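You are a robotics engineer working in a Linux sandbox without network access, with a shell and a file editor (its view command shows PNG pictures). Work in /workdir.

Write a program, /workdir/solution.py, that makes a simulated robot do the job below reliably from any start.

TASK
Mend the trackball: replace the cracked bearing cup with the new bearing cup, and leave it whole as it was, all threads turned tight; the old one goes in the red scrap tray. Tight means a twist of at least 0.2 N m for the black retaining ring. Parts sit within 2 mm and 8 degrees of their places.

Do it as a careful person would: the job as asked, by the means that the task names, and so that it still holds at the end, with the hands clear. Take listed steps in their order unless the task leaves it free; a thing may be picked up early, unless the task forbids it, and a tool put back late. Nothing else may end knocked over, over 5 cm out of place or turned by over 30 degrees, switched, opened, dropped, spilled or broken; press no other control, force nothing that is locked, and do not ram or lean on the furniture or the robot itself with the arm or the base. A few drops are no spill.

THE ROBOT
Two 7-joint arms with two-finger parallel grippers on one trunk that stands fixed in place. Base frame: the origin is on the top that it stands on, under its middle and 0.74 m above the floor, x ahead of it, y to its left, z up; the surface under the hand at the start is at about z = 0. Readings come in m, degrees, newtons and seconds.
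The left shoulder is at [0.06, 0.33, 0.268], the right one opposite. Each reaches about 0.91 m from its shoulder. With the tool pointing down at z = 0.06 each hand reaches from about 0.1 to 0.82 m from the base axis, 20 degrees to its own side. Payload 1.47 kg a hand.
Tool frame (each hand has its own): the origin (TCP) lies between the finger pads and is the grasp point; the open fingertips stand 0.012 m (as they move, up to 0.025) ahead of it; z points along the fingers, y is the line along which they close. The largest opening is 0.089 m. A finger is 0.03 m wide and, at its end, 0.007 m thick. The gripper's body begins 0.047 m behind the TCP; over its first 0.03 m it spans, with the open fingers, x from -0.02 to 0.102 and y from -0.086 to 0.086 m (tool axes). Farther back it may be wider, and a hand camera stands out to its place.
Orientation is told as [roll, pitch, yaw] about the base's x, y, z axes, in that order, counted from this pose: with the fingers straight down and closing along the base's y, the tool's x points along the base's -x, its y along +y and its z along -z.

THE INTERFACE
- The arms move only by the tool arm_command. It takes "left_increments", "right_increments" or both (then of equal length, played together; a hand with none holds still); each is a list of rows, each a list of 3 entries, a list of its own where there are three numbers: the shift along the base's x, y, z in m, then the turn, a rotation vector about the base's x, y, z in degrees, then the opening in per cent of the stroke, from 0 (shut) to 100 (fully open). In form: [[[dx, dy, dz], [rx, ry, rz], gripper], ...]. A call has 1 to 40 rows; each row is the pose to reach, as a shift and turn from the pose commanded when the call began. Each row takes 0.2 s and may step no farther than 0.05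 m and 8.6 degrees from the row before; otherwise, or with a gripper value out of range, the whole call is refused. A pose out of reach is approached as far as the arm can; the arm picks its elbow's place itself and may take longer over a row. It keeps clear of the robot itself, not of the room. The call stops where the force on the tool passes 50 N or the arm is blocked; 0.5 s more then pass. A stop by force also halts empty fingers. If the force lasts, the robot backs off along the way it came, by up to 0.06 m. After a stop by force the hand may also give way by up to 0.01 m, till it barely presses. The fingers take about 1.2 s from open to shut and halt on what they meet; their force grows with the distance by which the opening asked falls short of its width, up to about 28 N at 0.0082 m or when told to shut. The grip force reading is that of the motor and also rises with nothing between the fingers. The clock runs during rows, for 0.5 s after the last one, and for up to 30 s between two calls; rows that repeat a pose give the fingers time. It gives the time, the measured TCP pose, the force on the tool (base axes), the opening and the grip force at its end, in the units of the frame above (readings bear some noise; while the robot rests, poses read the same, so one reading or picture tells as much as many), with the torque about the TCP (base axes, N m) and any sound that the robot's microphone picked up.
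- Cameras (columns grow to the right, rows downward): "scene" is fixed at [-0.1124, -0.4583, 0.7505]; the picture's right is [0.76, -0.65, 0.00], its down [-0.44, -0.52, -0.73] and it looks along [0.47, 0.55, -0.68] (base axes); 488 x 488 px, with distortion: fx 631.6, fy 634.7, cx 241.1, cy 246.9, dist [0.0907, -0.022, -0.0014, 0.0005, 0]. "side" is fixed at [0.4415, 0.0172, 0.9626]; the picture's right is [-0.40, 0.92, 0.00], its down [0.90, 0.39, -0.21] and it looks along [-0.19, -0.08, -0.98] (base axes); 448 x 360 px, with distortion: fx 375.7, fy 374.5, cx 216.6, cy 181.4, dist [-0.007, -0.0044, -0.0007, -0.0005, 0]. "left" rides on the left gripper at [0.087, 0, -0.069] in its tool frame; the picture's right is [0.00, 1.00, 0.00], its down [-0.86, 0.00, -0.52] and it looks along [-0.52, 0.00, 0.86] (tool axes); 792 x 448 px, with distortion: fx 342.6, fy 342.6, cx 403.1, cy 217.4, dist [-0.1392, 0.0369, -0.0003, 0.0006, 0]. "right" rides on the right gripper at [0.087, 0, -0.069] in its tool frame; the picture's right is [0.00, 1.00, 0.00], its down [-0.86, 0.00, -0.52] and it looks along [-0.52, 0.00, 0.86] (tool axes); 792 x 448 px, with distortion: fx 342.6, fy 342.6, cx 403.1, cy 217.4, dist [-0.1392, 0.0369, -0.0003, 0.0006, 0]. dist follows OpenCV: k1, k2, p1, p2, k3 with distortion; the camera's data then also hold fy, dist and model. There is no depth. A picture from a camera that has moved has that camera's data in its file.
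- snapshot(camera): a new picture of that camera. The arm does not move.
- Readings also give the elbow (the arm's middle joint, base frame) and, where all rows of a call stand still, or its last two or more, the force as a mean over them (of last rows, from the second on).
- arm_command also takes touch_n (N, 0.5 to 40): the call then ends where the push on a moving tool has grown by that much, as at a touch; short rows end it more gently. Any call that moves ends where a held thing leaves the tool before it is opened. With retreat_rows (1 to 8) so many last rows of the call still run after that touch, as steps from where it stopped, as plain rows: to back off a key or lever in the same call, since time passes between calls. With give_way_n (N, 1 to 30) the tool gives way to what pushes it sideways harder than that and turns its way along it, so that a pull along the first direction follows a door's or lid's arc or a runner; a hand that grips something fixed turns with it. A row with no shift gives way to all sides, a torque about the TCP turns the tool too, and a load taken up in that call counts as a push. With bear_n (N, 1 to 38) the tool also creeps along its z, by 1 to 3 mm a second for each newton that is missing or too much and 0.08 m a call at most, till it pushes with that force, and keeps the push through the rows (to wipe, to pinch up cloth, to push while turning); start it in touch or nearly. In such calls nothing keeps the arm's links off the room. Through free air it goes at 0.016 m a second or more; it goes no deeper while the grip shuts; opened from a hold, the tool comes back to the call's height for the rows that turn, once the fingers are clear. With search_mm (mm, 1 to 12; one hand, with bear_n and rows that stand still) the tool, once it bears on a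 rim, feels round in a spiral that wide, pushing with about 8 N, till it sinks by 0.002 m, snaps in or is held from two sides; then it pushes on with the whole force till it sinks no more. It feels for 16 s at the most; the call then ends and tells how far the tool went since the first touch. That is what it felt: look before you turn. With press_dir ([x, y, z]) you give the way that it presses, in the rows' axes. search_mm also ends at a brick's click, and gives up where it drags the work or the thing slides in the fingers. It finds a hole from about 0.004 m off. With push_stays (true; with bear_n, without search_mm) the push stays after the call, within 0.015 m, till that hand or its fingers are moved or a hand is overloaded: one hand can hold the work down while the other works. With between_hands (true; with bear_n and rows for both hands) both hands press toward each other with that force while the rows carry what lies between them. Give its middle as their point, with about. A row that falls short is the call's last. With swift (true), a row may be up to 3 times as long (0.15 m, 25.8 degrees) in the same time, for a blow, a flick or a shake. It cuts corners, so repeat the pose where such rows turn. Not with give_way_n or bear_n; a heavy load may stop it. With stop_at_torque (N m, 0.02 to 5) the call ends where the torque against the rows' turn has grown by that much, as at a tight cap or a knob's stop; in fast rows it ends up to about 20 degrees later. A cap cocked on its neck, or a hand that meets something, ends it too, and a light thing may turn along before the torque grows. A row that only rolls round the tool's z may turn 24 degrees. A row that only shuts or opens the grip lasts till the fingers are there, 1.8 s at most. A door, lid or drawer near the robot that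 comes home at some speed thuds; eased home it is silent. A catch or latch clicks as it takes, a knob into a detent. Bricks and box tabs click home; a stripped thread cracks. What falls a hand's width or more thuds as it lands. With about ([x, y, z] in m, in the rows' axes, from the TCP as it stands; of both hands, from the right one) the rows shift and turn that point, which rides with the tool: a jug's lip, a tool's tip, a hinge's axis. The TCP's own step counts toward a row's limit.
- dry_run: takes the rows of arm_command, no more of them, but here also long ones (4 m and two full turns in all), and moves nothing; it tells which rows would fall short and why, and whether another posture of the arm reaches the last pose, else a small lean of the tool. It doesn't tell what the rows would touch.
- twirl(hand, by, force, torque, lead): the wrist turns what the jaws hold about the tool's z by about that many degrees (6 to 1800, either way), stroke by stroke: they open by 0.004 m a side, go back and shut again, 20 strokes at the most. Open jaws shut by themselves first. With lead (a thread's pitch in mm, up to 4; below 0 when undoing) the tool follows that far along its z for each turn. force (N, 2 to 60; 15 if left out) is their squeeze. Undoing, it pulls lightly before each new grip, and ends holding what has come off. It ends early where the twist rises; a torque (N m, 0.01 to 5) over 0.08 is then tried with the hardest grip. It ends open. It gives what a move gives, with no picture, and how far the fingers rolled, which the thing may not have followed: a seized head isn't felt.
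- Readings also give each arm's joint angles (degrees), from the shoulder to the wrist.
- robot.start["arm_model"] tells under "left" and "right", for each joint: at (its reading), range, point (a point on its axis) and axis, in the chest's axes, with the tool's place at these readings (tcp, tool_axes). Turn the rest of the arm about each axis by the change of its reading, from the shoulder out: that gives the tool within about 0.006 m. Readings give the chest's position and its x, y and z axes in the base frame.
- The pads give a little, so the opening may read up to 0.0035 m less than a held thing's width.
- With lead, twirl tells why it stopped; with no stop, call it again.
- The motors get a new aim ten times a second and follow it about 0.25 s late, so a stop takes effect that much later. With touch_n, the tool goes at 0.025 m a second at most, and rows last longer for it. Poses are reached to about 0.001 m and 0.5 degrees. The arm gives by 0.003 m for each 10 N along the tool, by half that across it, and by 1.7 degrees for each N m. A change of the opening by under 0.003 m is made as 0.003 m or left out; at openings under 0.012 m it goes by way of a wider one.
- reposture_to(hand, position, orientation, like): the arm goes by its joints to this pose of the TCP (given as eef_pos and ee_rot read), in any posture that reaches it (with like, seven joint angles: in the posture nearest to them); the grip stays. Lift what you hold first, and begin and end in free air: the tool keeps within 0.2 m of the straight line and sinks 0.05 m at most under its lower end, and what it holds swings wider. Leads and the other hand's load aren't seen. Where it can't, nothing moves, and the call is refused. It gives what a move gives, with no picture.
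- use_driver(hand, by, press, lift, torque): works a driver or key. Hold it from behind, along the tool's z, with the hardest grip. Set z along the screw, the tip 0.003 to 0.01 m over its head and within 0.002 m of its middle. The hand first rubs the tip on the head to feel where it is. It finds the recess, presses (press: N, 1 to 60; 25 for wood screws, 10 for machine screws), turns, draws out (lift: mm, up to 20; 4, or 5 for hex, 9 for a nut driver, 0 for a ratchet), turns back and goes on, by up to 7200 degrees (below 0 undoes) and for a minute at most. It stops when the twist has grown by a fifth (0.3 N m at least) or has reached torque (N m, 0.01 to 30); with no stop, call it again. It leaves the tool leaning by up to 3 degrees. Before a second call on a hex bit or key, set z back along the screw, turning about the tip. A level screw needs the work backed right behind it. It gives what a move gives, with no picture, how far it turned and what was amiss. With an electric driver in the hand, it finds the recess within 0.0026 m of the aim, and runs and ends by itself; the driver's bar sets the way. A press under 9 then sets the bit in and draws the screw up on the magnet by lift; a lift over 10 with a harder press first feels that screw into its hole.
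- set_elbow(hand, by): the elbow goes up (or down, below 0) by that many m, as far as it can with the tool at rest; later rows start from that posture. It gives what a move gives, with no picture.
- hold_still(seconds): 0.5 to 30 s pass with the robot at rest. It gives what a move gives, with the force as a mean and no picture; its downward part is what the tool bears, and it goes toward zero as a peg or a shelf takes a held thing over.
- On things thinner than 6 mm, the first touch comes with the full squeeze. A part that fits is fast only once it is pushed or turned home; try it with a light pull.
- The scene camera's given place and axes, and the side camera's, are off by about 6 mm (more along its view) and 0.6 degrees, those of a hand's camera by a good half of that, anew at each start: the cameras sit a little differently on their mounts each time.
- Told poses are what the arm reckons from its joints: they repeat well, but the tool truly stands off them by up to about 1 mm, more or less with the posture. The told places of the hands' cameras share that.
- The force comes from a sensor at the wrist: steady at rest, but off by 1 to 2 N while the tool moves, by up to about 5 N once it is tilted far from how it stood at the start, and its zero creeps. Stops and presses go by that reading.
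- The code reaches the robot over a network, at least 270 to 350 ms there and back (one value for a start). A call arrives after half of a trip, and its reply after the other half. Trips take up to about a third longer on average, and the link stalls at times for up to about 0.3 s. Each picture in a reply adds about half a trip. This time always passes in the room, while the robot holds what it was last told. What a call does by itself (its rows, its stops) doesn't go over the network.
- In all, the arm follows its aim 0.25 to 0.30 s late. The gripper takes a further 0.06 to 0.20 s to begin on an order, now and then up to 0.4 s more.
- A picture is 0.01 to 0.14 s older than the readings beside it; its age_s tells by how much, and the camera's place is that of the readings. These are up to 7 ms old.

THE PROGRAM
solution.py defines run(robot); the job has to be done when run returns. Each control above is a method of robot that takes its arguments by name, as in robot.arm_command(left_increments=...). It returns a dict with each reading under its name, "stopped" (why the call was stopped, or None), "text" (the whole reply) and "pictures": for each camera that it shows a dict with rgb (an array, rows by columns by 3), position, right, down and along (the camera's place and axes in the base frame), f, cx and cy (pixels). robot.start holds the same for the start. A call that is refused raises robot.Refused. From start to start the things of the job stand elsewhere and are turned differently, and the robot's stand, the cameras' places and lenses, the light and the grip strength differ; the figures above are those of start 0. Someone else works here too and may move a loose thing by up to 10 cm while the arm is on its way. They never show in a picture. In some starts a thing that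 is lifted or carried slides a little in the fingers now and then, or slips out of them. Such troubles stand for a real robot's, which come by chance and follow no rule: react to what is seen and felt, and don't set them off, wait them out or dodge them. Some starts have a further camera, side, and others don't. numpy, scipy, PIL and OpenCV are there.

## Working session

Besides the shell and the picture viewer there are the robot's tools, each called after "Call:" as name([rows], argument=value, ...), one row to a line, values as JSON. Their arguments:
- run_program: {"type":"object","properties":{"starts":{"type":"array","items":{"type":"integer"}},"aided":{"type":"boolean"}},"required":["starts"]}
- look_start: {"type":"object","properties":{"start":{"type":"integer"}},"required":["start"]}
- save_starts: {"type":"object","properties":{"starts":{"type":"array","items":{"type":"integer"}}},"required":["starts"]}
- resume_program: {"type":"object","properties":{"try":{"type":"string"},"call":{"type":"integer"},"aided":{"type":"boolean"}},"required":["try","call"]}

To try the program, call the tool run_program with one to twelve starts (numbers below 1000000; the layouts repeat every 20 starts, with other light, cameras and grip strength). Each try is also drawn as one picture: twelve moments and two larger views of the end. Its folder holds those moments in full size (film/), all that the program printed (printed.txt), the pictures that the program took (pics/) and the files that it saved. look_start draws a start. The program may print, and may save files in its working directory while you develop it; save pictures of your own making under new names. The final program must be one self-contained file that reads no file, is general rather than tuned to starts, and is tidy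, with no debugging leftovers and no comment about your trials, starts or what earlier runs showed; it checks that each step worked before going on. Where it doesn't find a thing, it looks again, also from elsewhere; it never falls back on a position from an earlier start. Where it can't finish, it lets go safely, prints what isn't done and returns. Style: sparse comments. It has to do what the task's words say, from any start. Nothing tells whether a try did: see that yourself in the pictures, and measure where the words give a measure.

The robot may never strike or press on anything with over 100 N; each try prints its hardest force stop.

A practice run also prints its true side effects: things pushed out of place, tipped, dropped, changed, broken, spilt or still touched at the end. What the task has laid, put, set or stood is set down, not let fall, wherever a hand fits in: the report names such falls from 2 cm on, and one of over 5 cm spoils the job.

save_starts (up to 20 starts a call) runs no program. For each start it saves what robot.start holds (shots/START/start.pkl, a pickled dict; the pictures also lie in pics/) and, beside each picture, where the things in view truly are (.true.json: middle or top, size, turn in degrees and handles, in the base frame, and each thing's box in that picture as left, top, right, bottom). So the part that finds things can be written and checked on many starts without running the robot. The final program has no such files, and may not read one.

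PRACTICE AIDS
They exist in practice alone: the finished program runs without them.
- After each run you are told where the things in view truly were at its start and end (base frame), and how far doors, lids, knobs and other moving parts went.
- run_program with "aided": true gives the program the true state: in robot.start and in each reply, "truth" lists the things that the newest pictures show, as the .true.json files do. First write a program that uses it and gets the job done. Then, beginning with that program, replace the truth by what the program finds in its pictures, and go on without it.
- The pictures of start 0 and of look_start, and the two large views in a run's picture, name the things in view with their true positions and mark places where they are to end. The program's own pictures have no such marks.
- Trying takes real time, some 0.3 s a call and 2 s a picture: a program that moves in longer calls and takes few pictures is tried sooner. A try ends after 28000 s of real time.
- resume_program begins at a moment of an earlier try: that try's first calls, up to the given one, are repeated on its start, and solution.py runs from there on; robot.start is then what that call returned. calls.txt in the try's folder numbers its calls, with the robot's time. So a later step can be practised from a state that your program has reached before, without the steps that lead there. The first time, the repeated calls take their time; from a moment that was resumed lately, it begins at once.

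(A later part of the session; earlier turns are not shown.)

Call:
run_program(starts=[53,54,55,56,57,58], aided=true)

```text
start 53: the program ran to its end; ended at 197 s after 112 calls; force stops 0; side effects: tb ball on the floor; picture: runs/021_start53/film.png
truly, at the start (base frame, m): new bearing cup middle [0.408, -0.003, 0.021], turned -86.0 degrees; red ball middle [0.295, 0.05, 0.049], turned -90.0 degrees; black retaining ring middle [0.295, 0.05, 0.043], turned -90.0 degrees; scrap tray top [0.237, -0.081, 0.014], turned 170.0 degrees; leaflet middle [0.573, 0.127, 0.133], turned -84.0 degrees; trackball housing middle [0.295, 0.05, 0.024], turned -90.0 degrees; blue kit board middle [0.305, 0.05, 0.009], turned -90.0 degrees; red scrap tray middle [0.237, -0.081, 0.019], turned 170.0 degrees
truly, at the end (base frame, m): new bearing cup middle [0.408, -0.003, 0.021], turned -86.0 degrees; red ball middle [-0.277, 0.13, -0.723], turned 141.0 degrees; black retaining ring middle [0.271, 0.202, 0.023], turned 120.0 degrees; cracked bearing cup middle [0.295, 0.05, 0.035], turned -89.0 degrees; scrap tray top [0.237, -0.081, 0.014], turned 170.0 degrees; trackball housing middle [0.295, 0.05, 0.024], turned -89.0 degrees; blue kit board middle [0.305, 0.05, 0.009], turned -90.0 degrees; red scrap tray middle [0.237, -0.081, 0.019], turned 170.0 degrees; leaflet middle [0.573, 0.127, 0.133], turned -84.0 degrees; second keyboard half middle [0.248, 0.687, 0.021], turned -90.0 degrees
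! the retaining ring is not in the fingers as it should be
! the ball is nowhere to be seen
Stopped: the ball is nowhere to be seen. Not done: take the ball out; put the cracked cup in the scrap tray; fit the new cup; put the ball back; screw the ring on tight; check that the cracked cup is still in the tray

start 54: the program ran to its end; ended at 1011 s after 279 calls; force stops 0; side effects: none; picture: runs/021_start54/film.png
truly, at the start (base frame, m): new bearing cup middle [0.39, 0.106, 0.021], turned 145.0 degrees; red ball middle [0.295, 0.1, 0.049], turned -90.0 degrees; black retaining ring middle [0.295, 0.1, 0.043], turned -90.0 degrees; scrap tray top [0.25, -0.105, 0.014], turned -90.0 degrees; leaflet middle [0.583, 0.131, 0.133], turned -93.0 degrees; red scrap tray middle [0.25, -0.105, 0.019], turned -90.0 degrees; trackball housing middle [0.295, 0.1, 0.024], turned -90.0 degrees; blue kit board middle [0.305, 0.1, 0.009], turned -90.0 degrees
truly, at the end (base frame, m): new bearing cup middle [0.295, 0.096, 0.035], turned 139.0 degrees; red ball middle [0.295, 0.096, 0.049], turned -113.0 degrees; black retaining ring middle [0.295, 0.096, 0.043], turned 46.0 degrees; cracked bearing cup middle [0.254, -0.11, 0.025], turned -94.0 degrees; scrap tray top [0.253, -0.11, 0.014], turned -89.0 degrees; trackball housing middle [0.295, 0.096, 0.024], turned -90.0 degrees; blue kit board middle [0.305, 0.096, 0.009], turned -89.0 degrees; red scrap tray middle [0.253, -0.11, 0.019], turned -89.0 degrees; leaflet middle [0.583, 0.131, 0.133], turned -93.0 degrees; second keyboard half middle [0.248, 0.737, 0.021], turned -90.0 degrees
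! the retaining ring is not in the fingers as it should be
! the ring does not come off
! the ring does not come off
! the ring does not come off
! the ring does not come off
! the ring does not come off
! the ring does not come off
! the cracked cup is not in the fingers as it should be
The trackball is mended.

start 55: the program ran to its end; ended at 329 s after 177 calls; force stops 0; side effects: none; picture: runs/021_start55/film.png
truly, at the start (base frame, m): new bearing cup middle [0.358, -0.118, 0.021], turned -168.0 degrees; red ball middle [0.295, 0.05, 0.049], turned -90.0 degrees; black retaining ring middle [0.295, 0.05, 0.043], turned -90.0 degrees; scrap tray top [0.247, -0.083, 0.014], turned 21.0 degrees; leaflet middle [0.566, 0.087, 0.133], turned -96.0 degrees; trackball housing middle [0.295, 0.05, 0.024], turned -90.0 degrees; blue kit board middle [0.305, 0.05, 0.009], turned -90.0 degrees; red scrap tray middle [0.247, -0.083, 0.019], turned 21.0 degrees
truly, at the end (base frame, m): new bearing cup middle [0.295, 0.051, 0.035], turned 151.0 degrees; red ball middle [0.295, 0.051, 0.049], turned -91.0 degrees; black retaining ring middle [0.295, 0.05, 0.043], turned -91.0 degrees; cracked bearing cup middle [0.247, -0.084, 0.025], turned -90.0 degrees; scrap tray top [0.247, -0.083, 0.014], turned 21.0 degrees; trackball housing middle [0.295, 0.05, 0.024], turned -91.0 degrees; blue kit board middle [0.305, 0.05, 0.009], turned -90.0 degrees; red scrap tray middle [0.247, -0.083, 0.019], turned 21.0 degrees; leaflet middle [0.566, 0.087, 0.133], turned -96.0 degrees; second keyboard half middle [0.248, 0.687, 0.021], turned -90.0 degrees
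! the retaining ring is not in the fingers as it should be
The trackball is mended.

start 56: the program ran to its end; ended at 401 s after 204 calls; force stops 0; side effects: none; picture: runs/021_start56/film.png
truly, at the start (base frame, m): new bearing cup middle [0.353, 0.025, 0.021], turned 162.0 degrees; red ball middle [0.245, 0.1, 0.049], turned -90.0 degrees; black retaining ring middle [0.245, 0.1, 0.043], turned -90.0 degrees; scrap tray top [0.2, -0.105, 0.014], turned -90.0 degrees; leaflet middle [0.534, -0.009, 0.133], turned -94.0 degrees; red scrap tray middle [0.2, -0.105, 0.019], turned -90.0 degrees; trackball housing middle [0.245, 0.1, 0.024], turned -90.0 degrees; blue kit board middle [0.255, 0.1, 0.009], turned -90.0 degrees
truly, at the end (base frame, m): new bearing cup middle [0.315, 0.064, 0.031], turned 90.0 degrees; red ball middle [0.285, 0.225, 0.029], turned -87.0 degrees; black retaining ring middle [0.319, -0.039, 0.023], turned -131.0 degrees; cracked bearing cup middle [0.201, -0.105, 0.025], turned -29.0 degrees; scrap tray top [0.2, -0.105, 0.014], turned -90.0 degrees; trackball housing middle [0.245, 0.1, 0.024], turned -89.0 degrees; blue kit board middle [0.255, 0.1, 0.009], turned -90.0 degrees; red scrap tray middle [0.2, -0.105, 0.019], turned -90.0 degrees; leaflet middle [0.534, -0.009, 0.133], turned -94.0 degrees
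! the retaining ring is not in the fingers as it should be
! the cracked cup is not in the fingers as it should be
! the new cup is not in the fingers as it should be
! the new cup is nowhere to be seen
Stopped: the new cup is nowhere to be seen. Not done: fit the new cup; put the ball back; screw the ring on tight; check that the cracked cup is still in the tray

start 57: the program ran to its end; ended at 179 s after 91 calls; force stops 0; side effects: none; picture: runs/021_start57/film.png
truly, at the start (base frame, m): new bearing cup middle [0.417, -0.129, 0.021], turned 38.0 degrees; red ball middle [0.295, 0.0, 0.049], turned -90.0 degrees; black retaining ring middle [0.295, 0.0, 0.043], turned -90.0 degrees; cracked bearing cup middle [0.295, 0.0, 0.035], turned -90.0 degrees; scrap tray top [0.25, -0.205, 0.014], turned -90.0 degrees; leaflet middle [0.58, -0.021, 0.133], turned -85.0 degrees; trackball housing middle [0.295, 0.0, 0.024], turned -90.0 degrees; blue kit board middle [0.305, 0.0, 0.009], turned -90.0 degrees; red scrap tray middle [0.25, -0.205, 0.019], turned -90.0 degrees
truly, at the end (base frame, m): new bearing cup middle [0.417, -0.129, 0.021], turned 38.0 degrees; red ball middle [0.295, 0.0, 0.049], turned -90.0 degrees; black retaining ring middle [0.307, -0.068, 0.036], turned 93.0 degrees; cracked bearing cup middle [0.295, 0.0, 0.035], turned -90.0 degrees; scrap tray top [0.25, -0.205, 0.014], turned -90.0 degrees; trackball housing middle [0.295, 0.0, 0.024], turned -90.0 degrees; blue kit board middle [0.305, 0.0, 0.009], turned -90.0 degrees; red scrap tray middle [0.25, -0.205, 0.019], turned -90.0 degrees; leaflet middle [0.58, -0.021, 0.133], turned -85.0 degrees
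! the retaining ring is not in the fingers as it should be
! the retaining ring is nowhere to be seen
Stopped: the retaining ring is nowhere to be seen. Not done: take the ring off; take the ball out; put the cracked cup in the scrap tray; fit the new cup; put the ball back; screw the ring on tight; check that the cracked cup is still in the tray

start 58: the program ran to its end; ended at 444 s after 205 calls; force stops 0; side effects: none; picture: runs/021_start58/film.png
truly, at the start (base frame, m): new bearing cup middle [0.3, -0.09, 0.021], turned -177.0 degrees; red ball middle [0.245, 0.1, 0.049], turned -90.0 degrees; black retaining ring middle [0.245, 0.1, 0.043], turned -90.0 degrees; scrap tray top [0.2, -0.105, 0.014], turned -90.0 degrees; leaflet middle [0.51, 0.024, 0.133], turned -88.0 degrees; trackball housing middle [0.245, 0.1, 0.024], turned -90.0 degrees; blue kit board middle [0.255, 0.1, 0.009], turned -90.0 degrees; red scrap tray middle [0.2, -0.105, 0.019], turned -90.0 degrees
truly, at the end (base frame, m): new bearing cup middle [0.245, 0.1, 0.035], turned 147.0 degrees; red ball middle [0.245, 0.1, 0.049], turned -92.0 degrees; black retaining ring middle [0.245, 0.1, 0.043], turned 45.0 degrees; cracked bearing cup middle [0.2, -0.104, 0.025], turned -90.0 degrees; scrap tray top [0.2, -0.105, 0.014], turned -90.0 degrees; trackball housing middle [0.245, 0.1, 0.024], turned -91.0 degrees; blue kit board middle [0.255, 0.1, 0.009], turned -90.0 degrees; leaflet middle [0.51, 0.024, 0.133], turned -88.0 degrees; red scrap tray middle [0.2, -0.105, 0.019], turned -90.0 degrees
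! the retaining ring is not in the fingers as it should be
! the new cup is not in the fingers as it should be
The trackball is mended.
```

```bash
cd /workdir && cat dev/core.py
```

```text
"""Mend the trackball with the right hand and its camera.

Ring off, ball onto its rest, cracked cup into the scrap tray, new cup in, ball in, ring on.
"""
from collections import namedtuple

import cv2
import numpy as np
from scipy.ndimage import distance_transform_edt, maximum_filter
from scipy.optimize import least_squares
from scipy.spatial.transform import Rotation

STROKE = 0.0888
SHOULDERS = {'left': (0.06, 0.33), 'right': (0.06, -0.33)}
NEAREST = 0.21  # to a shoulder
UP = np.array([0.0, 0.0, 1.0])

TABLE, BOARD, TRAY_FLOOR, BALL_REST, HOUSING = 0.0, 0.010, 0.014, 0.012, 0.030
HOUSING_SIZE = (0.112, 0.130)
TRAVEL = 0.10
SURVEY_HEIGHT = 0.29
CARRY, OVER_BALL = 0.052, 0.072  # the underside of a carried part
VIEW_LEAD = 0.035
YAWS = (0, -30, 30, -60, 60, -90, 90)
THREAD_START = 0.0038  # the ring on its thread, over its tight height
TIGHTEN = 0.4
ATTEMPTS = 8

# A round part is known by the arcs of its outline: radius, height over its middle, the side
# that shows, and how (brightness, red, blue) rise from outside to inside.
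Arc = namedtuple('Arc', 'radius height side contrast')
ALL, NEAR, FAR, GLOBE = 'all', 'near', 'far', 'globe'
RING_ARCS = (Arc(0.0168, 0.013, ALL, (-1, 1, 1)), Arc(0.0212, 0.013, ALL, (2, 0, 0)),
             Arc(0.029, -0.0107, NEAR, (-1, 0, -1)), Arc(0.0267, 0.007, FAR, (-1, 0, -1)))
BALL_ARCS = (Arc(0.0164, 0.0, GLOBE, (0, 1, 0)),)
CUP_ARCS = (Arc(0.0211, 0.0105, ALL, (1, 0, -0.5)), Arc(0.0183, 0.0105, ALL, (-2, 0, 0)),
            Arc(0.0047, -0.0055, ALL, (-1, 0, 1)), Arc(0.0211, -0.0105, NEAR, (0.5, 0, -1)))
REST_ARCS = (Arc(0.007, 0.0, ALL, (1, 0, 1)), Arc(0.0141, 0.003, ALL, (-1, 0, -1)))
COLLAR_ARCS = (Arc(0.0246, -0.007, NEAR, (-1, 0, 0)), Arc(0.0246, 0.0, FAR, (-1, 0, 0)))
COLLAR_TOP = 0.037
BEADS = Arc(0.0135, 0.003, ALL, None)

# The colour along the arc must lie between low and high.
Tint = namedtuple('Tint', 'arc low high')
BLACK = Tint(Arc(0.024, 0.009, ALL, None), (0, -0.08, -0.08), (0.7, 0.08, 0.09))
RED = Tint(Arc(0.009, 0.0, GLOBE, None), (0, 0.2, -1), (2, 1, 0))
WHITE = Tint(Arc(0.0196, 0.0105, ALL, None), (0.35, -0.06, -0.055), (2, 0.06, 0.07))
TAN = Tint(Arc(0.0196, 0.0105, ALL, None), (0.3, -0.03, -0.3), (2, 0.15, -0.055))

# seated: height of the middle in the trackball; grip: height of the TCP over the middle.
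Part = namedtuple('Part', 'name arcs tint width height seated grip opening')
RING = Part('retaining ring', RING_ARCS, BLACK, 0.058, 0.026, 0.043, 0.013, 0.070)
BALL = Part('ball', BALL_ARCS, RED, 0.034, 0.034, 0.049, 0.0215, 0.043)
OLD_CUP = Part('cracked cup', CUP_ARCS, TAN, 0.042, 0.021, 0.0345, 0.0275, 0.050)
NEW_CUP = Part('new cup', CUP_ARCS, WHITE, 0.042, 0.021, 0.0345, 0.0275, 0.051)

Pose = namedtuple('Pose', 'centre axis quality')
LEVEL = ((0.0, 0.0),)
TILTS = LEVEL + tuple((0.4 * np.cos(a), 0.4 * np.sin(a)) for a in np.radians(range(0, 360, 45)))


class Setback(Exception):
    """A step went wrong and may be tried again."""


class Unfinished(Exception):
    """The job cannot go on."""


def unit(v):
    return v / np.linalg.norm(v, axis=-1, keepdims=True)


def at_height(point, z):
    return np.array([point[0], point[1], z], float)


def apart(a, b):
    return np.linalg.norm(np.asarray(a)[..., :2] - np.asarray(b)[..., :2], axis=-1)


def turned(points, yaw):
    return Rotation.from_euler('z', yaw, degrees=True).apply(points)


def leaning(tilt):
    return Rotation.from_rotvec([tilt[0], tilt[1], 0.0]).apply(UP)


def upright(pose):
    return pose.axis[2] > np.cos(np.radians(6))


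def level_grid(around, reach, step):
    dx, dy = (np.arange(-r, r + 1e-9, step) for r in np.broadcast_to(reach, 2))
    return np.stack(np.meshgrid(dx, dy, [0.0], indexing='ij'), -1)[:, :, 0] + around


class View:
    """A picture of the hand camera, as brightness, red and blue."""

    def __init__(self, picture, mount, cast):
        self.picture = picture
        self.aim(mount)
        r, g, b = cv2.split(cv2.GaussianBlur(picture['rgb'].astype(np.float32), (0, 0), 0.8))
        total = r + g + b + 30
        self.colours = cv2.merge([np.sqrt(total / 765), (r - g) / total, (b - r) / total]) - np.float32(cast)

    def aim(self, mount):
        told = np.column_stack([self.picture[k] for k in ('right', 'down', 'along')])
        self.eye = np.asarray(self.picture['position']) + told @ mount[:3]
        self.axes = told @ Rotation.from_rotvec(mount[3:]).as_matrix()

    def project(self, points):
        p = self.picture
        q = (points - self.eye) @ self.axes
        x, y = (np.clip(q[..., k] / np.maximum(q[..., 2], 1e-3), -2, 2) for k in (0, 1))
        k1, k2, p1, p2, k3 = p.get('dist', np.zeros(5))
        r2 = x * x + y * y
        radial = 1 + r2 * (k1 + r2 * (k2 + r2 * k3))
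        return np.stack([p['cx'] + p['f'] * (x * radial + 2 * p1 * x * y + p2 * (r2 + 2 * x * x)),
                         p['cy'] + p.get('fy', p['f']) * (y * radial + p1 * (r2 + 2 * y * y) + 2 * p2 * x * y)], -1)

    def sample(self, pixels):
        """Colours at pixels; NaN outside the picture."""
        flat = pixels.reshape(-1, pixels.shape[-2], 2).astype(np.float32)
        chunks = [cv2.remap(self.colours, flat[k:k + 30000], None, cv2.INTER_LINEAR, borderValue=(np.nan,) * 3)
                  for k in range(0, len(flat), 30000)]
        return np.concatenate(chunks).reshape(pixels.shape[:-1] + (3,))

    def at(self, points):
        return self.sample(self.project(points))

    def outline(self, arc, centre, axis, count):
        """Points along an arc and their outward directions, for one centre or many."""
        toward = unit(self.eye - centre)
        if arc.side == GLOBE:
            axis, toward = toward, -self.axes[:, 1]
        first = unit(toward - axis * np.sum(toward * axis, -1, keepdims=True) + 1e-9)
        second = np.cross(axis, first)
        if arc.side in (NEAR, FAR):
            angles = np.linspace(-1.2, 1.2, count // 2) + np.pi * (arc.side == FAR)
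        else:
            angles = np.arange(count) * 2 * np.pi / count
        outward = np.cos(angles)[:, None] * first[..., None, :] + np.sin(angles)[:, None] * second[..., None, :]
        return (centre + arc.height * axis)[..., None, :] + arc.radius * outward, outward

    def tinted(self, tint, centre, axis=UP):
        colours = self.at(self.outline(tint.arc, centre, axis, 10)[0])
        return np.all((colours > tint.low) & (colours < tint.high), -1).mean(-1) > 0.55

    def match(self, arcs, centres, axis, gap):
        """How well the outline shows round each of the centres, from -1 to 1."""
        scores = []
        for arc in arcs:
            points, outward = self.outline(arc, centres, axis, 20)
            rise = (self.at(points - gap * outward) - self.at(points + gap * outward)) @ np.float32(arc.contrast)
            scores.append(np.nan_to_num(np.tanh(rise / 0.06)))
        return np.concatenate(scores, -1).mean(-1)

    def search(self, arcs, tint, around, reach, step, heights=None, tilts=LEVEL):
        """Separate matches near a point, the best first."""
        grid = level_grid(around, reach, step)
        variants = [(z, leaning(tilt)) for z in heights or [around[2]] for tilt in tilts]
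        scores = np.zeros((len(variants),) + grid.shape[:2])
        for score, (z, axis) in zip(scores, variants):
            grid[..., 2] = z
            likely = self.tinted(tint, grid, axis) if tint else np.ones(score.shape, bool)
            if likely.any():
                score[likely] = self.match(arcs, grid[likely], axis, max(0.75 * step, 0.0008))
        best = scores.max(0)
        found = []
        for i, j in np.argwhere((best == maximum_filter(best, int(0.03 / step))) & (best > 0.2)):
            z, axis = variants[scores[:, i, j].argmax()]
            found.append(Pose(at_height(grid[i, j], z), axis, best[i, j]))
        return sorted(found, key=lambda pose: -pose.quality)

    def edges(self, arc, pose, reach):
        """The strongest edge across each point of an arc: pixel, normal and whether it is clear."""
        points, outward = self.outline(arc, pose.centre, pose.axis, 60)
        pixels = self.project(points)
        normal = unit(np.gradient(pixels, axis=0) + 1e-9)[:, ::-1] * [1, -1]
        normal *= np.sign(np.sum((self.project(points + 1e-4 * outward) - pixels) * normal, -1))[:, None]
        offsets = np.arange(-reach - 1, reach + 1.1, 0.2)
        profile = self.sample(pixels[:, None] + offsets[:, None] * normal[:, None]) @ np.float32(arc.contrast)
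        rise = np.nan_to_num(profile[:, :-10] - profile[:, 10:])
        best = rise.argmax(1)
        clear = (rise.max(1) > 0.015) & (best > 0) & (best < rise.shape[1] - 1)
        return pixels + offsets[5 + best, None] * normal, normal, clear

    def misfit(self, arcs, pose, found):
        return np.concatenate([
            np.sum((self.project(self.outline(arc, pose.centre, pose.axis, 60)[0]) - pixels) * normal, -1)[clear]
            for arc, (pixels, normal, clear) in zip(arcs, found)])

    def refine(self, arcs, pose, rise=1e-6, lean=1e-6):
        """Fit a pose to the edges; its height and tilt may change by about rise and lean."""
        start = np.r_[pose.centre, np.arcsin([-pose.axis[1], pose.axis[0]])]
        slack = np.array([0.01, 0.01, rise, lean, lean])

        def posed(change):
            values = start + change * slack
            return Pose(values[:3], leaning(values[3:]), 0.0)

        change = np.zeros(5)
        for reach in (5, 3, 2, 2):
            found = [self.edges(arc, posed(change), reach) for arc in arcs]
            change = least_squares(lambda c: np.r_[self.misfit(arcs, posed(c), found), c], change,
                                   loss='cauchy', f_scale=0.3 * reach, max_nfev=10).x
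        hits = np.sum(np.abs(self.misfit(arcs, posed(change), found)) < 1.0)
        return posed(change)._replace(quality=hits / sum(len(clear) for _, _, clear in found))

    def locate(self, part, near):
        """A part's pose in a close view, or None."""
        supports = [z + part.height / 2 for z in (TABLE, BOARD, TRAY_FLOOR, HOUSING)] + [part.seated]
        found = self.search(part.arcs, part.tint, near, 0.04, 0.0015)
        if not found or found[0].quality < 0.6:
            found = self.search(part.arcs, part.tint, near, 0.04, 0.0015, supports, LEVEL if part is BALL else TILTS)
        if not found:
            return None
        pose = self.refine(part.arcs, found[0], rise=0.005, lean=0.2)
        if pose.quality < 0.5 or not self.tinted(part.tint, pose.centre, pose.axis):
            return None
        doubt = 0.005 if part is BALL else 0.002
        for z in [near[2]] + sorted(supports, key=lambda z: abs(z - pose.centre[2])):
            if upright(pose) and abs(z - pose.centre[2]) < doubt:
                ray = pose.centre - self.eye
                return self.refine(part.arcs, Pose(self.eye + ray * (z - self.eye[2]) / ray[2], UP, 0.0))
        return pose

    def bead_angle(self, centre):
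        """Where a cup's three red beads stand, in degrees."""
        points, outward = self.outline(BEADS, centre, UP, 120)
        red = np.nan_to_num(self.at(points + np.linspace(-0.002, 0.002, 5)[:, None, None] * outward)[..., 1]).max(0)
        red = np.maximum(red - np.median(red) - 0.03, 0)
        return np.degrees(np.angle(np.sum(red * (outward[:, 0] + 1j * outward[:, 1]) ** 3))) / 3

    def tray(self, around):
        """The scrap tray as a rectangle (middle, sides, yaw), or None."""
        step = 0.002
        grid = level_grid(at_height(around, 0.024), (0.25, 0.4), step)
        red = (self.at(grid)[..., 1] > 0.13).astype(np.uint8)
        for contour in cv2.findContours(red, cv2.RETR_EXTERNAL, cv2.CHAIN_APPROX_NONE)[0]:
            points = grid[contour[:, 0, 1], contour[:, 0, 0], :2]
            middle, sides, yaw = cv2.minAreaRect(np.float32(1000 * points))
            if 72 < min(sides) < 100 and 98 < max(sides) < 128:
                return at_height(np.array(middle) / 1000, TRAY_FLOOR), np.array(sides) / 1000, yaw
        return None

    def free_spots(self, around):
        """Bare places on the blue board, the roomiest and nearest first."""
        step = 0.003
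        grid = level_grid(at_height(around, BOARD), (0.15, 0.3), step)
        room = distance_transform_edt(self.at(grid)[..., 2] > 0.06) * step
        usable = (room > 0.032) & (grid[..., 0] > SHOULDERS['right'][0] + NEAREST) & (grid[..., 1] < 0.33)
        merit = np.minimum(room, 0.05) - 0.05 * apart(grid, around)
        return grid[usable][np.argsort(-merit[usable])]


def mount_error(views, poses):
    """How the camera sits on its mount, from views of the seated ring; None if they disagree."""
    slack = np.r_[0.003, 0.003, 0.005, [0.006] * 3, 0.05, 0.05]
    found = [[view.edges(arc, pose, 2) for arc in RING_ARCS] for view, pose in zip(views, poses)]
    centre = at_height(np.mean([pose.centre for pose in poses], 0), RING.seated)

    def errors(change):
        values = change * slack
        pose = Pose(centre + np.r_[values[6:], 0], UP, 0.0)
        for view in views:
            view.aim(values[:6])
        return np.concatenate([view.misfit(RING_ARCS, pose, f) for view, f in zip(views, found)] + [2 * change])

    fit = least_squares(errors, least_squares(errors, np.zeros(8)).x, loss='cauchy', f_scale=0.6)
    return (fit.x * slack)[:6] if np.median(np.abs(fit.fun)) < 0.6 and np.abs(fit.x[:6]).max() < 5 else None


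def outside(points, middle, sides, yaw):
    """How far points lie outside a rectangle; below zero inside it."""
    return (np.abs(turned(points - middle, -yaw)[..., :2]) - np.asarray(sides) / 2).max(-1)


class Arm:
    """One arm, with its fingers pointing down."""

    def __init__(self, robot, side):
        self.robot, self.side = robot, side
        self.reply = robot.start
        self.opening = STROKE
        self.aim = self.position

    def read(self, name):
        return np.array(self.reply[f'{self.side}_{name}'], float)

    @property
    def position(self):
        return self.read('eef_pos')

    @property
    def yaw(self):
        """The hand's yaw, with the whole turns that the wrist is wound by."""
        wrist = self.read('joint angles')[6] + 180
        rough = self.bearing(self.position) + (wrist if self.side == 'left' else -wrist)
        return rough + (self.read('ee_rot')[2] - rough + 180) % 360 - 180

    def bearing(self, point):
        x, y = np.asarray(point[:2]) - SHOULDERS[self.side]
        return np.degrees(np.arctan2(y, x))

    def shift(self, offset, turn=(0, 0, 0), step=0.04, rests=1, **options):
        """Move in a straight line; tells whether a touch that was asked for ended the move."""
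        offset, turn = np.array(offset, float), np.array(turn, float)
        count = max(1, int(np.ceil(max(np.linalg.norm(offset) / step, np.linalg.norm(turn) / 8))))
        rows = [[(offset * k / count).tolist(), (turn * k / count).tolist(), 100 * (self.opening / STROKE)]
                for k in range(1, count + 1)]
        self.reply = self.robot.arm_command(**{f'{self.side}_increments': rows + rows[-1:] * rests}, **options)
< truncated lines 317-409 >
...im).locate(part, near)
            if pose is None:
                self.places.pop(part, None)
                return None
            if part is BALL and np.linalg.norm(pose.centre - at_height(self.seat, BALL.seated)) < 0.005:
                pose = pose._replace(centre=at_height(self.seat, BALL.seated))
            self.places[part] = near = pose.centre
            if apart(near, aim) < 0.01:
                break
            aim = near
        return pose

    def find(self, part):
        pose = self.inspect(part, self.places[part]) if part in self.places else None
        if pose:
            return pose
        heights = [z + part.height / 2 for z in (TABLE, BOARD, HOUSING)]
        for view in self.surveys():
            self.tray = view.tray(self.seat) or self.tray
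            for tilts in (LEVEL, TILTS[1::2]):
                guesses = view.search(part.arcs, part.tint, self.seat + (0.04, 0, 0), (0.18, 0.36), 0.002, heights, tilts)
                for guess in guesses[:2]:
                    if guess.quality > (0.5 if tilts is LEVEL else 0.3):
                        pose = self.inspect(part, guess.centre)
                        if pose:
                            return pose
        raise Unfinished(f'the {part.name} is nowhere to be seen')

    def calibrate(self, centre):
        """Look at the ring from three sides to learn the camera's error; tells whether that worked."""
        views, poses = [], []
        for height, yaws in ((0.15, YAWS), (TRAVEL, (-120, 120)), (TRAVEL, YAWS)):
            view = self.look_at(centre, height, yaws)
            found = view.search(RING_ARCS, BLACK, centre, 0.025, 0.0015, [RING.seated + z for z in (-0.007, 0, 0.007)])
            pose = view.refine(RING_ARCS, found[0], rise=0.005) if found else None
            if pose is None or pose.quality < 0.55:
                return False
            views.append(view)
            poses.append(pose)
        mount = mount_error(views, poses)
        if mount is None:
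            return False
        self.mount = mount
        view.aim(mount)
        pose = view.locate(RING, centre)
        if pose:
            self.seat = at_height(pose.centre, 0)
            self.places = {part: at_height(self.seat, part.seated) for part in (RING, BALL, OLD_CUP)}
        return pose is not None

    def find_trackball(self):
        for view in self.surveys():
            self.cast = self.cast + np.median(view.colours, (0, 1)) * (0, 1, 1)
            view = View(view.picture, self.mount, self.cast)
            for guess in view.search(RING_ARCS, BLACK, np.array([0.28, 0.05, RING.seated]), (0.12, 0.35), 0.002)[:3]:
                if view.tinted(RED, at_height(guess.centre, 0.056)) and self.calibrate(guess.centre):
                    return
        raise Unfinished('the trackball is nowhere to be seen')

    def find_tray(self):
        for view in self.surveys():
            self.tray = view.tray(self.seat)
            if self.tray:
                return view
        raise Unfinished('the scrap tray is nowhere to be seen')

    def find_rest(self):
        for view in self.surveys():
            for guess in view.search(REST_ARCS, None, at_height(self.seat, BOARD), (0.11, 0.28), 0.002)[:1]:
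                close = self.look_at(guess.centre)
                for match in close.search(REST_ARCS, None, guess.centre, 0.015, 0.001)[:1]:
                    if match.quality > 0.7:
                        self.rest = close.refine(REST_ARCS, match).centre
                        return
        raise Unfinished('the ball rest is nowhere to be seen')

    def take_stock(self):
        self.find_trackball()
        view = self.find_tray()
        self.spots = view.free_spots(self.seat)
        self.find_rest()
        self.find(NEW_CUP)

    # Handling

    def clear_the_way(self):
        idle = Arm(self.robot, 'left')
        idle.rise(0.38, step=0.04)
        aside = np.array([0.36, 0.58, 0.40])
        idle.move(aside, idle.yaw + idle.bearing(aside) - idle.bearing(idle.position))
        self.arm.rise(0.35, step=0.04)
        self.arm.move(np.array([0.30, 0.0, 0.35]), 0)

    def room(self, points, part):
        """The least distance from points to the things that stand round a part."""
        gaps = [outside(points, self.seat, HOUSING_SIZE, 0)]
        gaps += [outside(points, *self.tray)] if self.tray else []
        gaps += [apart(points, place) - other.width / 2 for other, place in self.places.items() if other is not part]
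        return np.min(gaps, 0)

    def grasp_yaws(self, part, pose):
        """Yaws to take a part by, the best first: across its lean, with room for the fingers."""
        yaws = YAWS
        if not upright(pose):
            yaws = ((np.degrees(np.arctan2(pose.axis[1], pose.axis[0])) + 90) % 180 - 90,) + YAWS
        if self.room(pose.centre, part) < 0:
            return yaws
        reach = part.opening / 2 + 0.008
        fingers = [(x, y, 0) for x in (-0.015, 0, 0.015) for y in (-reach, reach)]
        return sorted(yaws, key=lambda yaw: -min(0.004, self.room(pose.centre + turned(fingers, yaw), part).min()))

    def check_hold(self):
        if abs(self.arm.read('width') - self.held.width + 0.001) > 0.0035:
            raise Setback(f'the {self.held.name} is not in the fingers as it should be')

    def grasp(self, part, pose):
        arm, target = self.arm, pose.centre + part.grip * UP
        arm.opening = part.opening
        arm.go([(target + 0.025 * UP, yaw) for yaw in self.grasp_yaws(part, pose)], target[2])
        if arm.lower(target[2], touch=5) and arm.position[2] > target[2] + 0.002:
            raise Setback(f'the fingers met something over the {part.name}')
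        arm.grip(0)
        self.held = part
        self.check_hold()

    def unscrew(self):
        for torque in (1.0, 1.0, 1.5):
            if 'come off' in self.arm.twirl(-720, torque)[1]:
                return self.check_hold()
        self.held = None
        raise Setback('the ring does not come off')

    def fetch(self, part):
        """Take a part; one that leans is first stood on the board and taken anew."""
        for _ in range(2):
            pose = self.find(part)
            if part is OLD_CUP and self.old_beads is None:
                self.old_beads = self.view.bead_angle(pose.centre)
            beads = self.view.bead_angle(pose.centre)
            self.grasp(part, pose)
            self.new_beads = beads - self.arm.yaw
            if part is RING and apart(pose.centre, self.seat) < 0.005:
                self.unscrew()
            if upright(pose) or part is OLD_CUP:
                return
            self.park()
        raise Setback(f'the {part.name} does not stand straight')

    def carry(self, goal, yaws):
        """Take the held part to over a place, no higher than need be."""
        arm, part = self.arm, self.held
        hang = part.grip + part.height / 2
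        high = (OVER_BALL if part is RING else CARRY) + hang
        leaving, coming = apart(arm.position, self.seat) < 0.05, apart(goal, self.seat) < 0.05
        arm.rise(high if leaving else CARRY + hang, step=0.015)
        self.check_hold()
        if part is RING and leaving != coming:
            far = goal if leaving else arm.position
            self.travel(at_height(self.seat + 0.055 * unit(at_height(far - self.seat, 0)), high), yaws)
        self.travel(at_height(goal, high if coming else CARRY + hang), yaws, goal[2] + part.grip)

    def travel(self, target, yaws, down_to=None):
        self.places[self.held] = at_height(target, BOARD + self.held.height / 2)
        self.arm.go([(target, yaw) for yaw in yaws], down_to, step=0.03)
        self.check_hold()

    def set_down(self, goal, yaws=YAWS):
        """Lower the held part till it touches; gives how far it then is over the goal."""
        self.carry(goal, yaws)
        self.places[self.held] = goal
        return self.touch_down(goal + self.held.grip * UP)

    def touch_down(self, target):
        self.arm.rise(target[2] + 0.018)
        self.arm.move(target + 0.018 * UP, step=0.02)
        self.arm.lower(target[2] - 0.016, touch=3)
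        self.check_hold()
        return self.arm.position[2] - target[2]

    def release(self):
        part, self.held = self.held, None
        self.arm.grip(part.opening)
        self.arm.rise(TRAVEL)

    def centre_ball(self, goal):
        """A ball that has slid in the fingers would roll off its rest: move it over the middle."""
        for _ in range(3):
            seen = self.snapshot().search(BALL_ARCS, RED, goal + 0.002 * UP, 0.018, 0.0008)
            if not seen or apart(seen[0].centre, goal) < 0.0035:
                return
            self.touch_down(at_height(self.arm.position + goal - seen[0].centre, goal[2] + BALL.grip))

    def stand(self, spot, floor):
        """Leave the held part on a surface; gives its pose as seen afterwards, or None."""
        part, goal = self.held, at_height(spot, floor + self.held.height / 2)
        if self.set_down(goal) > 0.011:
            raise Setback(f'something is under the {part.name}')
        if part is BALL:
            self.centre_ball(goal)
        self.release()
        return self.inspect(part, goal)

    def park(self):
        part = self.held
        if part is BALL:
            return self.stand(self.rest, BALL_REST)
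        free = [spot for spot in self.spots if self.room(spot, part) > 0.042 and apart(spot, self.rest) > 0.07]
        if not free:
            raise Unfinished(f'there is no room to put the {part.name} down')
        try:
            return self.stand(free[0], BOARD)
        except Setback:
            self.spots = [spot for spot in self.spots if apart(spot, free[0]) > 0.04]
            raise

    def recover(self):
        """Get the hand empty and clear, setting down what it still holds."""
        for _ in range(3):
            try:
                if self.held and abs(self.arm.read('width') - self.held.width + 0.001) < 0.0035:
                    self.park()
                else:
                    self.held = None
                    self.arm.grip(min(STROKE, max(self.arm.read('width') + 0.008, 0.05)))
                return self.arm.rise(TRAVEL)
            except Setback:
                continue
        raise Unfinished('the hand cannot get clear')

    def attempt(self, step):
        for _ in range(ATTEMPTS):
            try:
                return step()
            except Setback as setback:
                reason = setback
                self.recover()
        raise Unfinished(str(reason))

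    # The steps

    def take_ring_off(self):
        self.fetch(RING)
        self.park()

    def take_ball_out(self):
        self.fetch(BALL)
        pose = self.park()
        if pose is None or apart(pose.centre, self.rest) > 0.005:
            raise Setback('the ball is not on its rest')

    def in_tray(self, pose):
        return pose is not None and outside(pose.centre, *self.tray) < -0.02 and pose.centre[2] < 0.03

    def tray_spot(self):
        """The tray's middle, or a place in it farther out where that is too near the shoulder."""
        spots = level_grid(self.tray[0], 0.024, 0.002).reshape(-1, 3)
        spots = spots[outside(spots, *self.tray) < -0.032]
        cramped = np.maximum(NEAREST - apart(spots, SHOULDERS['right']), 0)
        return spots[np.argmin(apart(spots, self.tray[0]) + 3 * cramped)]

    def scrap_old_cup(self):
        self.find_tray()
        self.fetch(OLD_CUP)
        pose = self.stand(self.tray_spot(), TRAY_FLOOR)
        self.find_tray()
        if not self.in_tray(pose):
            raise Setback('the cracked cup is not in the tray')

    def is_seated(self, part):
        home = at_height(self.seat, part.seated)
        pose = self.inspect(part, home)
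        return pose is not None and upright(pose) and np.linalg.norm(pose.centre - home) < 0.002

    def press_home(self, proud, yaws=YAWS):
        """Bring the held part down to so far over its place, feeling for the way in if it catches."""
        home = at_height(self.seat, self.held.seated)
        if self.set_down(home, yaws) > proud + 0.002:
            self.arm.shift((0, 0, 0), rests=2, bear_n=8, search_mm=3)
        self.arm.shift((0, 0, 0), rests=4, bear_n=6)
        self.check_hold()
        if abs(self.arm.position[2] - self.held.grip - home[2] - proud) > 0.002:
            raise Setback(f'the {self.held.name} does not go home')

    def fit_new_cup(self):
        view = self.look_at(self.seat)
        for match in view.search(COLLAR_ARCS, None, at_height(self.seat, COLLAR_TOP), 0.01, 0.001)[:1]:
            collar = view.refine(COLLAR_ARCS, match)
            if collar.quality > 0.8:
                self.seat = at_height(collar.centre, 0)
        self.fetch(NEW_CUP)
        yaw = (self.old_beads - self.new_beads + 80) % 120 - 80
        self.press_home(0.0, (yaw, yaw + 120))
        self.release()
        if not self.is_seated(NEW_CUP):
            raise Setback('the new cup does not sit right')

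    def put_ball_back(self):
        self.fetch(BALL)
        if self.set_down(at_height(self.seat, BALL.seated)) > 0.009:
            raise Setback('the ball does not go in')
        self.release()
        if not self.is_seated(BALL):
            raise Setback('the ball does not sit right')

    def screw_ring_on(self):
        self.fetch(RING)
        self.press_home(THREAD_START)
        angle, stopped = self.arm.twirl(1080, TIGHTEN)
        self.held = None
        self.arm.grip(0.076)
        if not (self.is_seated(RING) and 'rose to the torque' in stopped and angle > 360):
            raise Setback('the ring is not tight on its thread')

    def check_scrap(self):
        self.find_tray()
        if not self.in_tray(self.find(OLD_CUP)):
            self.scrap_old_cup()

    def withdraw(self):
        self.recover()
        self.arm.go([(np.array([0.30, 0.0, 0.22]), 0)])


def run(robot):
    job = Job(robot)
    steps = [('move the left hand aside', job.clear_the_way),
             ('find the trackball and its parts', job.take_stock),
             ('take the ring off', job.take_ring_off),
             ('take the ball out', job.take_ball_out),
             ('put the cracked cup in the scrap tray', job.scrap_old_cup),
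             ('fit the new cup', job.fit_new_cup),
             ('put the ball back', job.put_ball_back),
             ('screw the ring on tight', job.screw_ring_on),
             ('check that the cracked cup is still in the tray', job.check_scrap)]
    try:
        while steps:
            job.attempt(steps[0][1])
            steps.pop(0)
        print('The trackball is mended.')
    except (Unfinished, robot.Refused) as reason:
        print(f'Stopped: {reason}. Not done:', '; '.join(name for name, _ in steps))
    try:
        job.withdraw()
    except (Setback, Unfinished, robot.Refused) as reason:
        print(f'The hand is not clear: {reason}')
```

```bash
cd /workdir && cat dev/hooks.py dev/build.sh dev/inj_drop.py dev/inj_slide.py dev/f.sh; ls runs | tail -30
```

```text
# ---- development harness (not part of the final file)
import traceback as _tb, json as _json
_OUT=open('out.txt','w',buffering=1)
def _log(*a): print(*a,file=_OUT)
_N={'black retaining ring':'ring','red ball':'ball','cracked bearing cup':'old','new bearing cup':'new','red scrap tray':'tray','trackball housing':'house','blue kit board':'board'}
class _Spy:
    def __init__(s,r): s.r=r; s.start=r.start; s.Refused=r.Refused; s.n=0; s.seen={}; s.pics=0; s.last=r.start
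    def __getattr__(s,name):
        f=getattr(s.r,name)
        def call(**kw):
            rep=f(**kw); s.n+=1
            if name=='snapshot':
                s.pics+=1
                t=rep.get('truth'); ch=[]
                if t:
                    for x in (t['things'] if isinstance(t,dict) else t):
                        if x['name'] in _N:
                            v=(x['centre'],x['yaw'],x['tilt'])
                            if s.seen.get(x['name'])!=v: ch.append(f"{_N[x['name']]}={v}"); s.seen[x['name']]=v
                _log(f'  #{s.n} SNAP',*ch)
            elif name=='dry_run':
                if 'every row is in reach' not in rep['text']: _log(f'  #{s.n} DRY',np.round(kw['right_increments'][-1][0],3),round(kw['right_increments'][-1][1][2]),rep['text'][:260].replace('\n',' '))
            else:
                s.last=rep
                ex=[l[:200] for l in rep['text'].split('\n') if not l.startswith(('left_','right_','chest','time_s','left joints','right joints'))]
                o={k:v for k,v in kw.items() if 'increments' not in k}
                _log(f"  #{s.n} {name[:5]} {o or ''} t{rep['time_s']} p{rep['right_eef_pos']} r{rep['right_ee_rot']} F{rep['right_contact_force']} w{rep['right_width']} g{rep['right_grip_force']} J{[int(j) for j in rep['right_joint angles']]}",*ex)
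            return rep
        return call
def _fmt(v):
    if isinstance(v,Pose): return f'Pose({np.round(v.centre,4).tolist()} tilt {np.round(np.degrees(np.arcsin(v.axis[:2]))).tolist()} q {v.quality:.2f})'
    if isinstance(v,Part): return v.name
    if isinstance(v,np.ndarray): return str(np.round(v,4).tolist()) if v.size<8 else f'arr{v.shape}'
    if isinstance(v,(list,tuple)): return '['+', '.join(_fmt(x) for x in v[:3])+']' if not (v and isinstance(v[0],Arc)) and not isinstance(v,Tint) else '.'
    if isinstance(v,float): return f'{v:.4g}'
    return str(v)[:40]
def _wrap(owner,name,pre=False):
    f=getattr(owner,name)
    def g(self,*a,**k):
        if pre: _log(f'> {name}',*map(_fmt,a))
        r=f(self,*a,**k)
        if not pre or r is not None: _log(f'= {name}',*([_fmt(x) for x in a[:1] if isinstance(x,Part)]),'->',_fmt(r))
        return r
    setattr(owner,name,g)
for _n in ('locate','bead_angle','tray'): _wrap(View,_n)
for _n in ('take_stock','take_ring_off','take_ball_out','scrap_old_cup','fit_new_cup','put_ball_back','screw_ring_on','check_scrap','recover','park','grasp','set_down','press_home','find'): _wrap(Job,_n,True)
_search=View.search
def _s(self,arcs,tint,around,reach,*a,**k):
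    r=_search(self,arcs,tint,around,reach,*a,**k)
    if np.max(reach)>0.1: _log('= search',_fmt(r))
    return r
View.search=_s
_me=mount_error
def mount_error(v,p):
    r=_me(v,p); _log('= mount',_fmt(r),[round(float(x.quality),2) for x in p]); return r
def _init(self,*a):
    Exception.__init__(self,*a); _log('!!!',type(self).__name__,*a); print('!',str(a[0])[:100])
Setback.__init__=_init; Unfinished.__init__=_init
_run=run
def run(robot):
    try: _run(_Spy(robot))
    except Exception: _log(_tb.format_exc()); raise
#!/bin/sh
cd /workdir
if [ "$1" = final ]; then cp dev/core.py solution.py; else cat dev/core.py dev/hooks.py $1 > solution.py; fi
python3 -c "import ast;ast.parse(open('solution.py').read())" && wc -l solution.py

# ---- fault injection: the held part is let go in mid-carry
_shift=Arm.shift; _dropped={}; _JOB=[]
_ji=Job.__init__
def _jinit(self,robot): _ji(self,robot); _JOB.append(self); self.rng=np.random.default_rng(int(abs(robot.start['right_eef_pos'][0])*1e4+abs(robot.start['pictures']['right']['f'])*10))
Job.__init__=_jinit
def _sh(self,offset,turn=(0,0,0),step=0.04,rests=1,**o):
    job=_JOB[0]; part=job.held; offset=np.array(offset,float)
    if part and np.linalg.norm(offset[:2])>0.045 and part.name in DROP and _dropped.get(part.name,0)<1 and job.rng.random()<0.6:
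        _dropped[part.name]=1
        f=job.rng.uniform(0.0,0.9); n=max(2,int(np.ceil(np.linalg.norm(offset)/step)),int(np.ceil(np.linalg.norm(turn)/8)))
        k0=int(f*n)
        rows=[[(offset*k/n).tolist(),(np.array(turn)*k/n).tolist(),0 if k<=k0 else 100*(part.width+0.012)/STROKE] for k in range(1,n+1)]
        _log('INJECT drop',part.name,k0,n)
        self.reply=self.robot.arm_command(right_increments=rows+rows[-1:]*2); self.aim=self.position
        return _shift(self,(0,0,0))
    return _shift(self,offset,turn,step,rests,**o)
Arm.shift=_sh
DROP=('retaining ring','new cup','cracked cup')

# ---- fault injection: off-centre grasps
_grasp=Job.grasp; _done={}
def _g(self,part,pose):
    if not hasattr(self,'rng'): self.rng=np.random.default_rng(int(abs(self.robot.start['right_eef_pos'][0])*1e4+abs(self.robot.start['pictures']['right']['f'])*10))
    seated=apart(pose.centre,self.seat)<0.005
    key=(part.name,seated)
    if not (part is RING and seated) and key not in _done:
        _done[key]=1
        yaw=self.grasp_yaws(part,pose)[0]
        dx=self.rng.choice([-1,1])*self.rng.uniform(0.003,0.009); dz=0 if seated else self.rng.uniform(-0.004,0.001)
        _log('INJECT',part.name,round(dx,4),round(dz,4))
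        pose=pose._replace(centre=pose.centre+turned([dx,0,dz],yaw))
    return _grasp(self,part,pose)
Job.grasp=_g
_s2=View.search
def _s3(self,arcs,tint,around,reach,*a,**k):
    r=_s2(self,arcs,tint,around,reach,*a,**k)
    if arcs is BALL_ARCS and np.max(reach)<0.02: _log('= ballcheck',_fmt(r))
    return r
View.search=_s3
#!/bin/sh
cut -c1-${2:-330} $1/out.txt | sed -e 's/arm_c  //' -e 's/, /,/g' -e 's/ J\[[^]]*\]//' -e 's/stopped in row . (right hand): the force on the tool changed.*/TOUCH/' -e "s/'hand': 'right',//" -e 's/; the commanded pose.*//'
016_start39
016_start40
016_start41
016_start42
016_start43
017_start30
018_start27
018_start30
018_start44
018_start45
018_start46
018_start47
019_start27
019_start30
019_start44
019_start45
019_start46
019_start47
020_start27
020_start30
020_start48
020_start49
020_start51
020_start52
021_start53
021_start54
021_start55
021_start56
021_start57
021_start58
```

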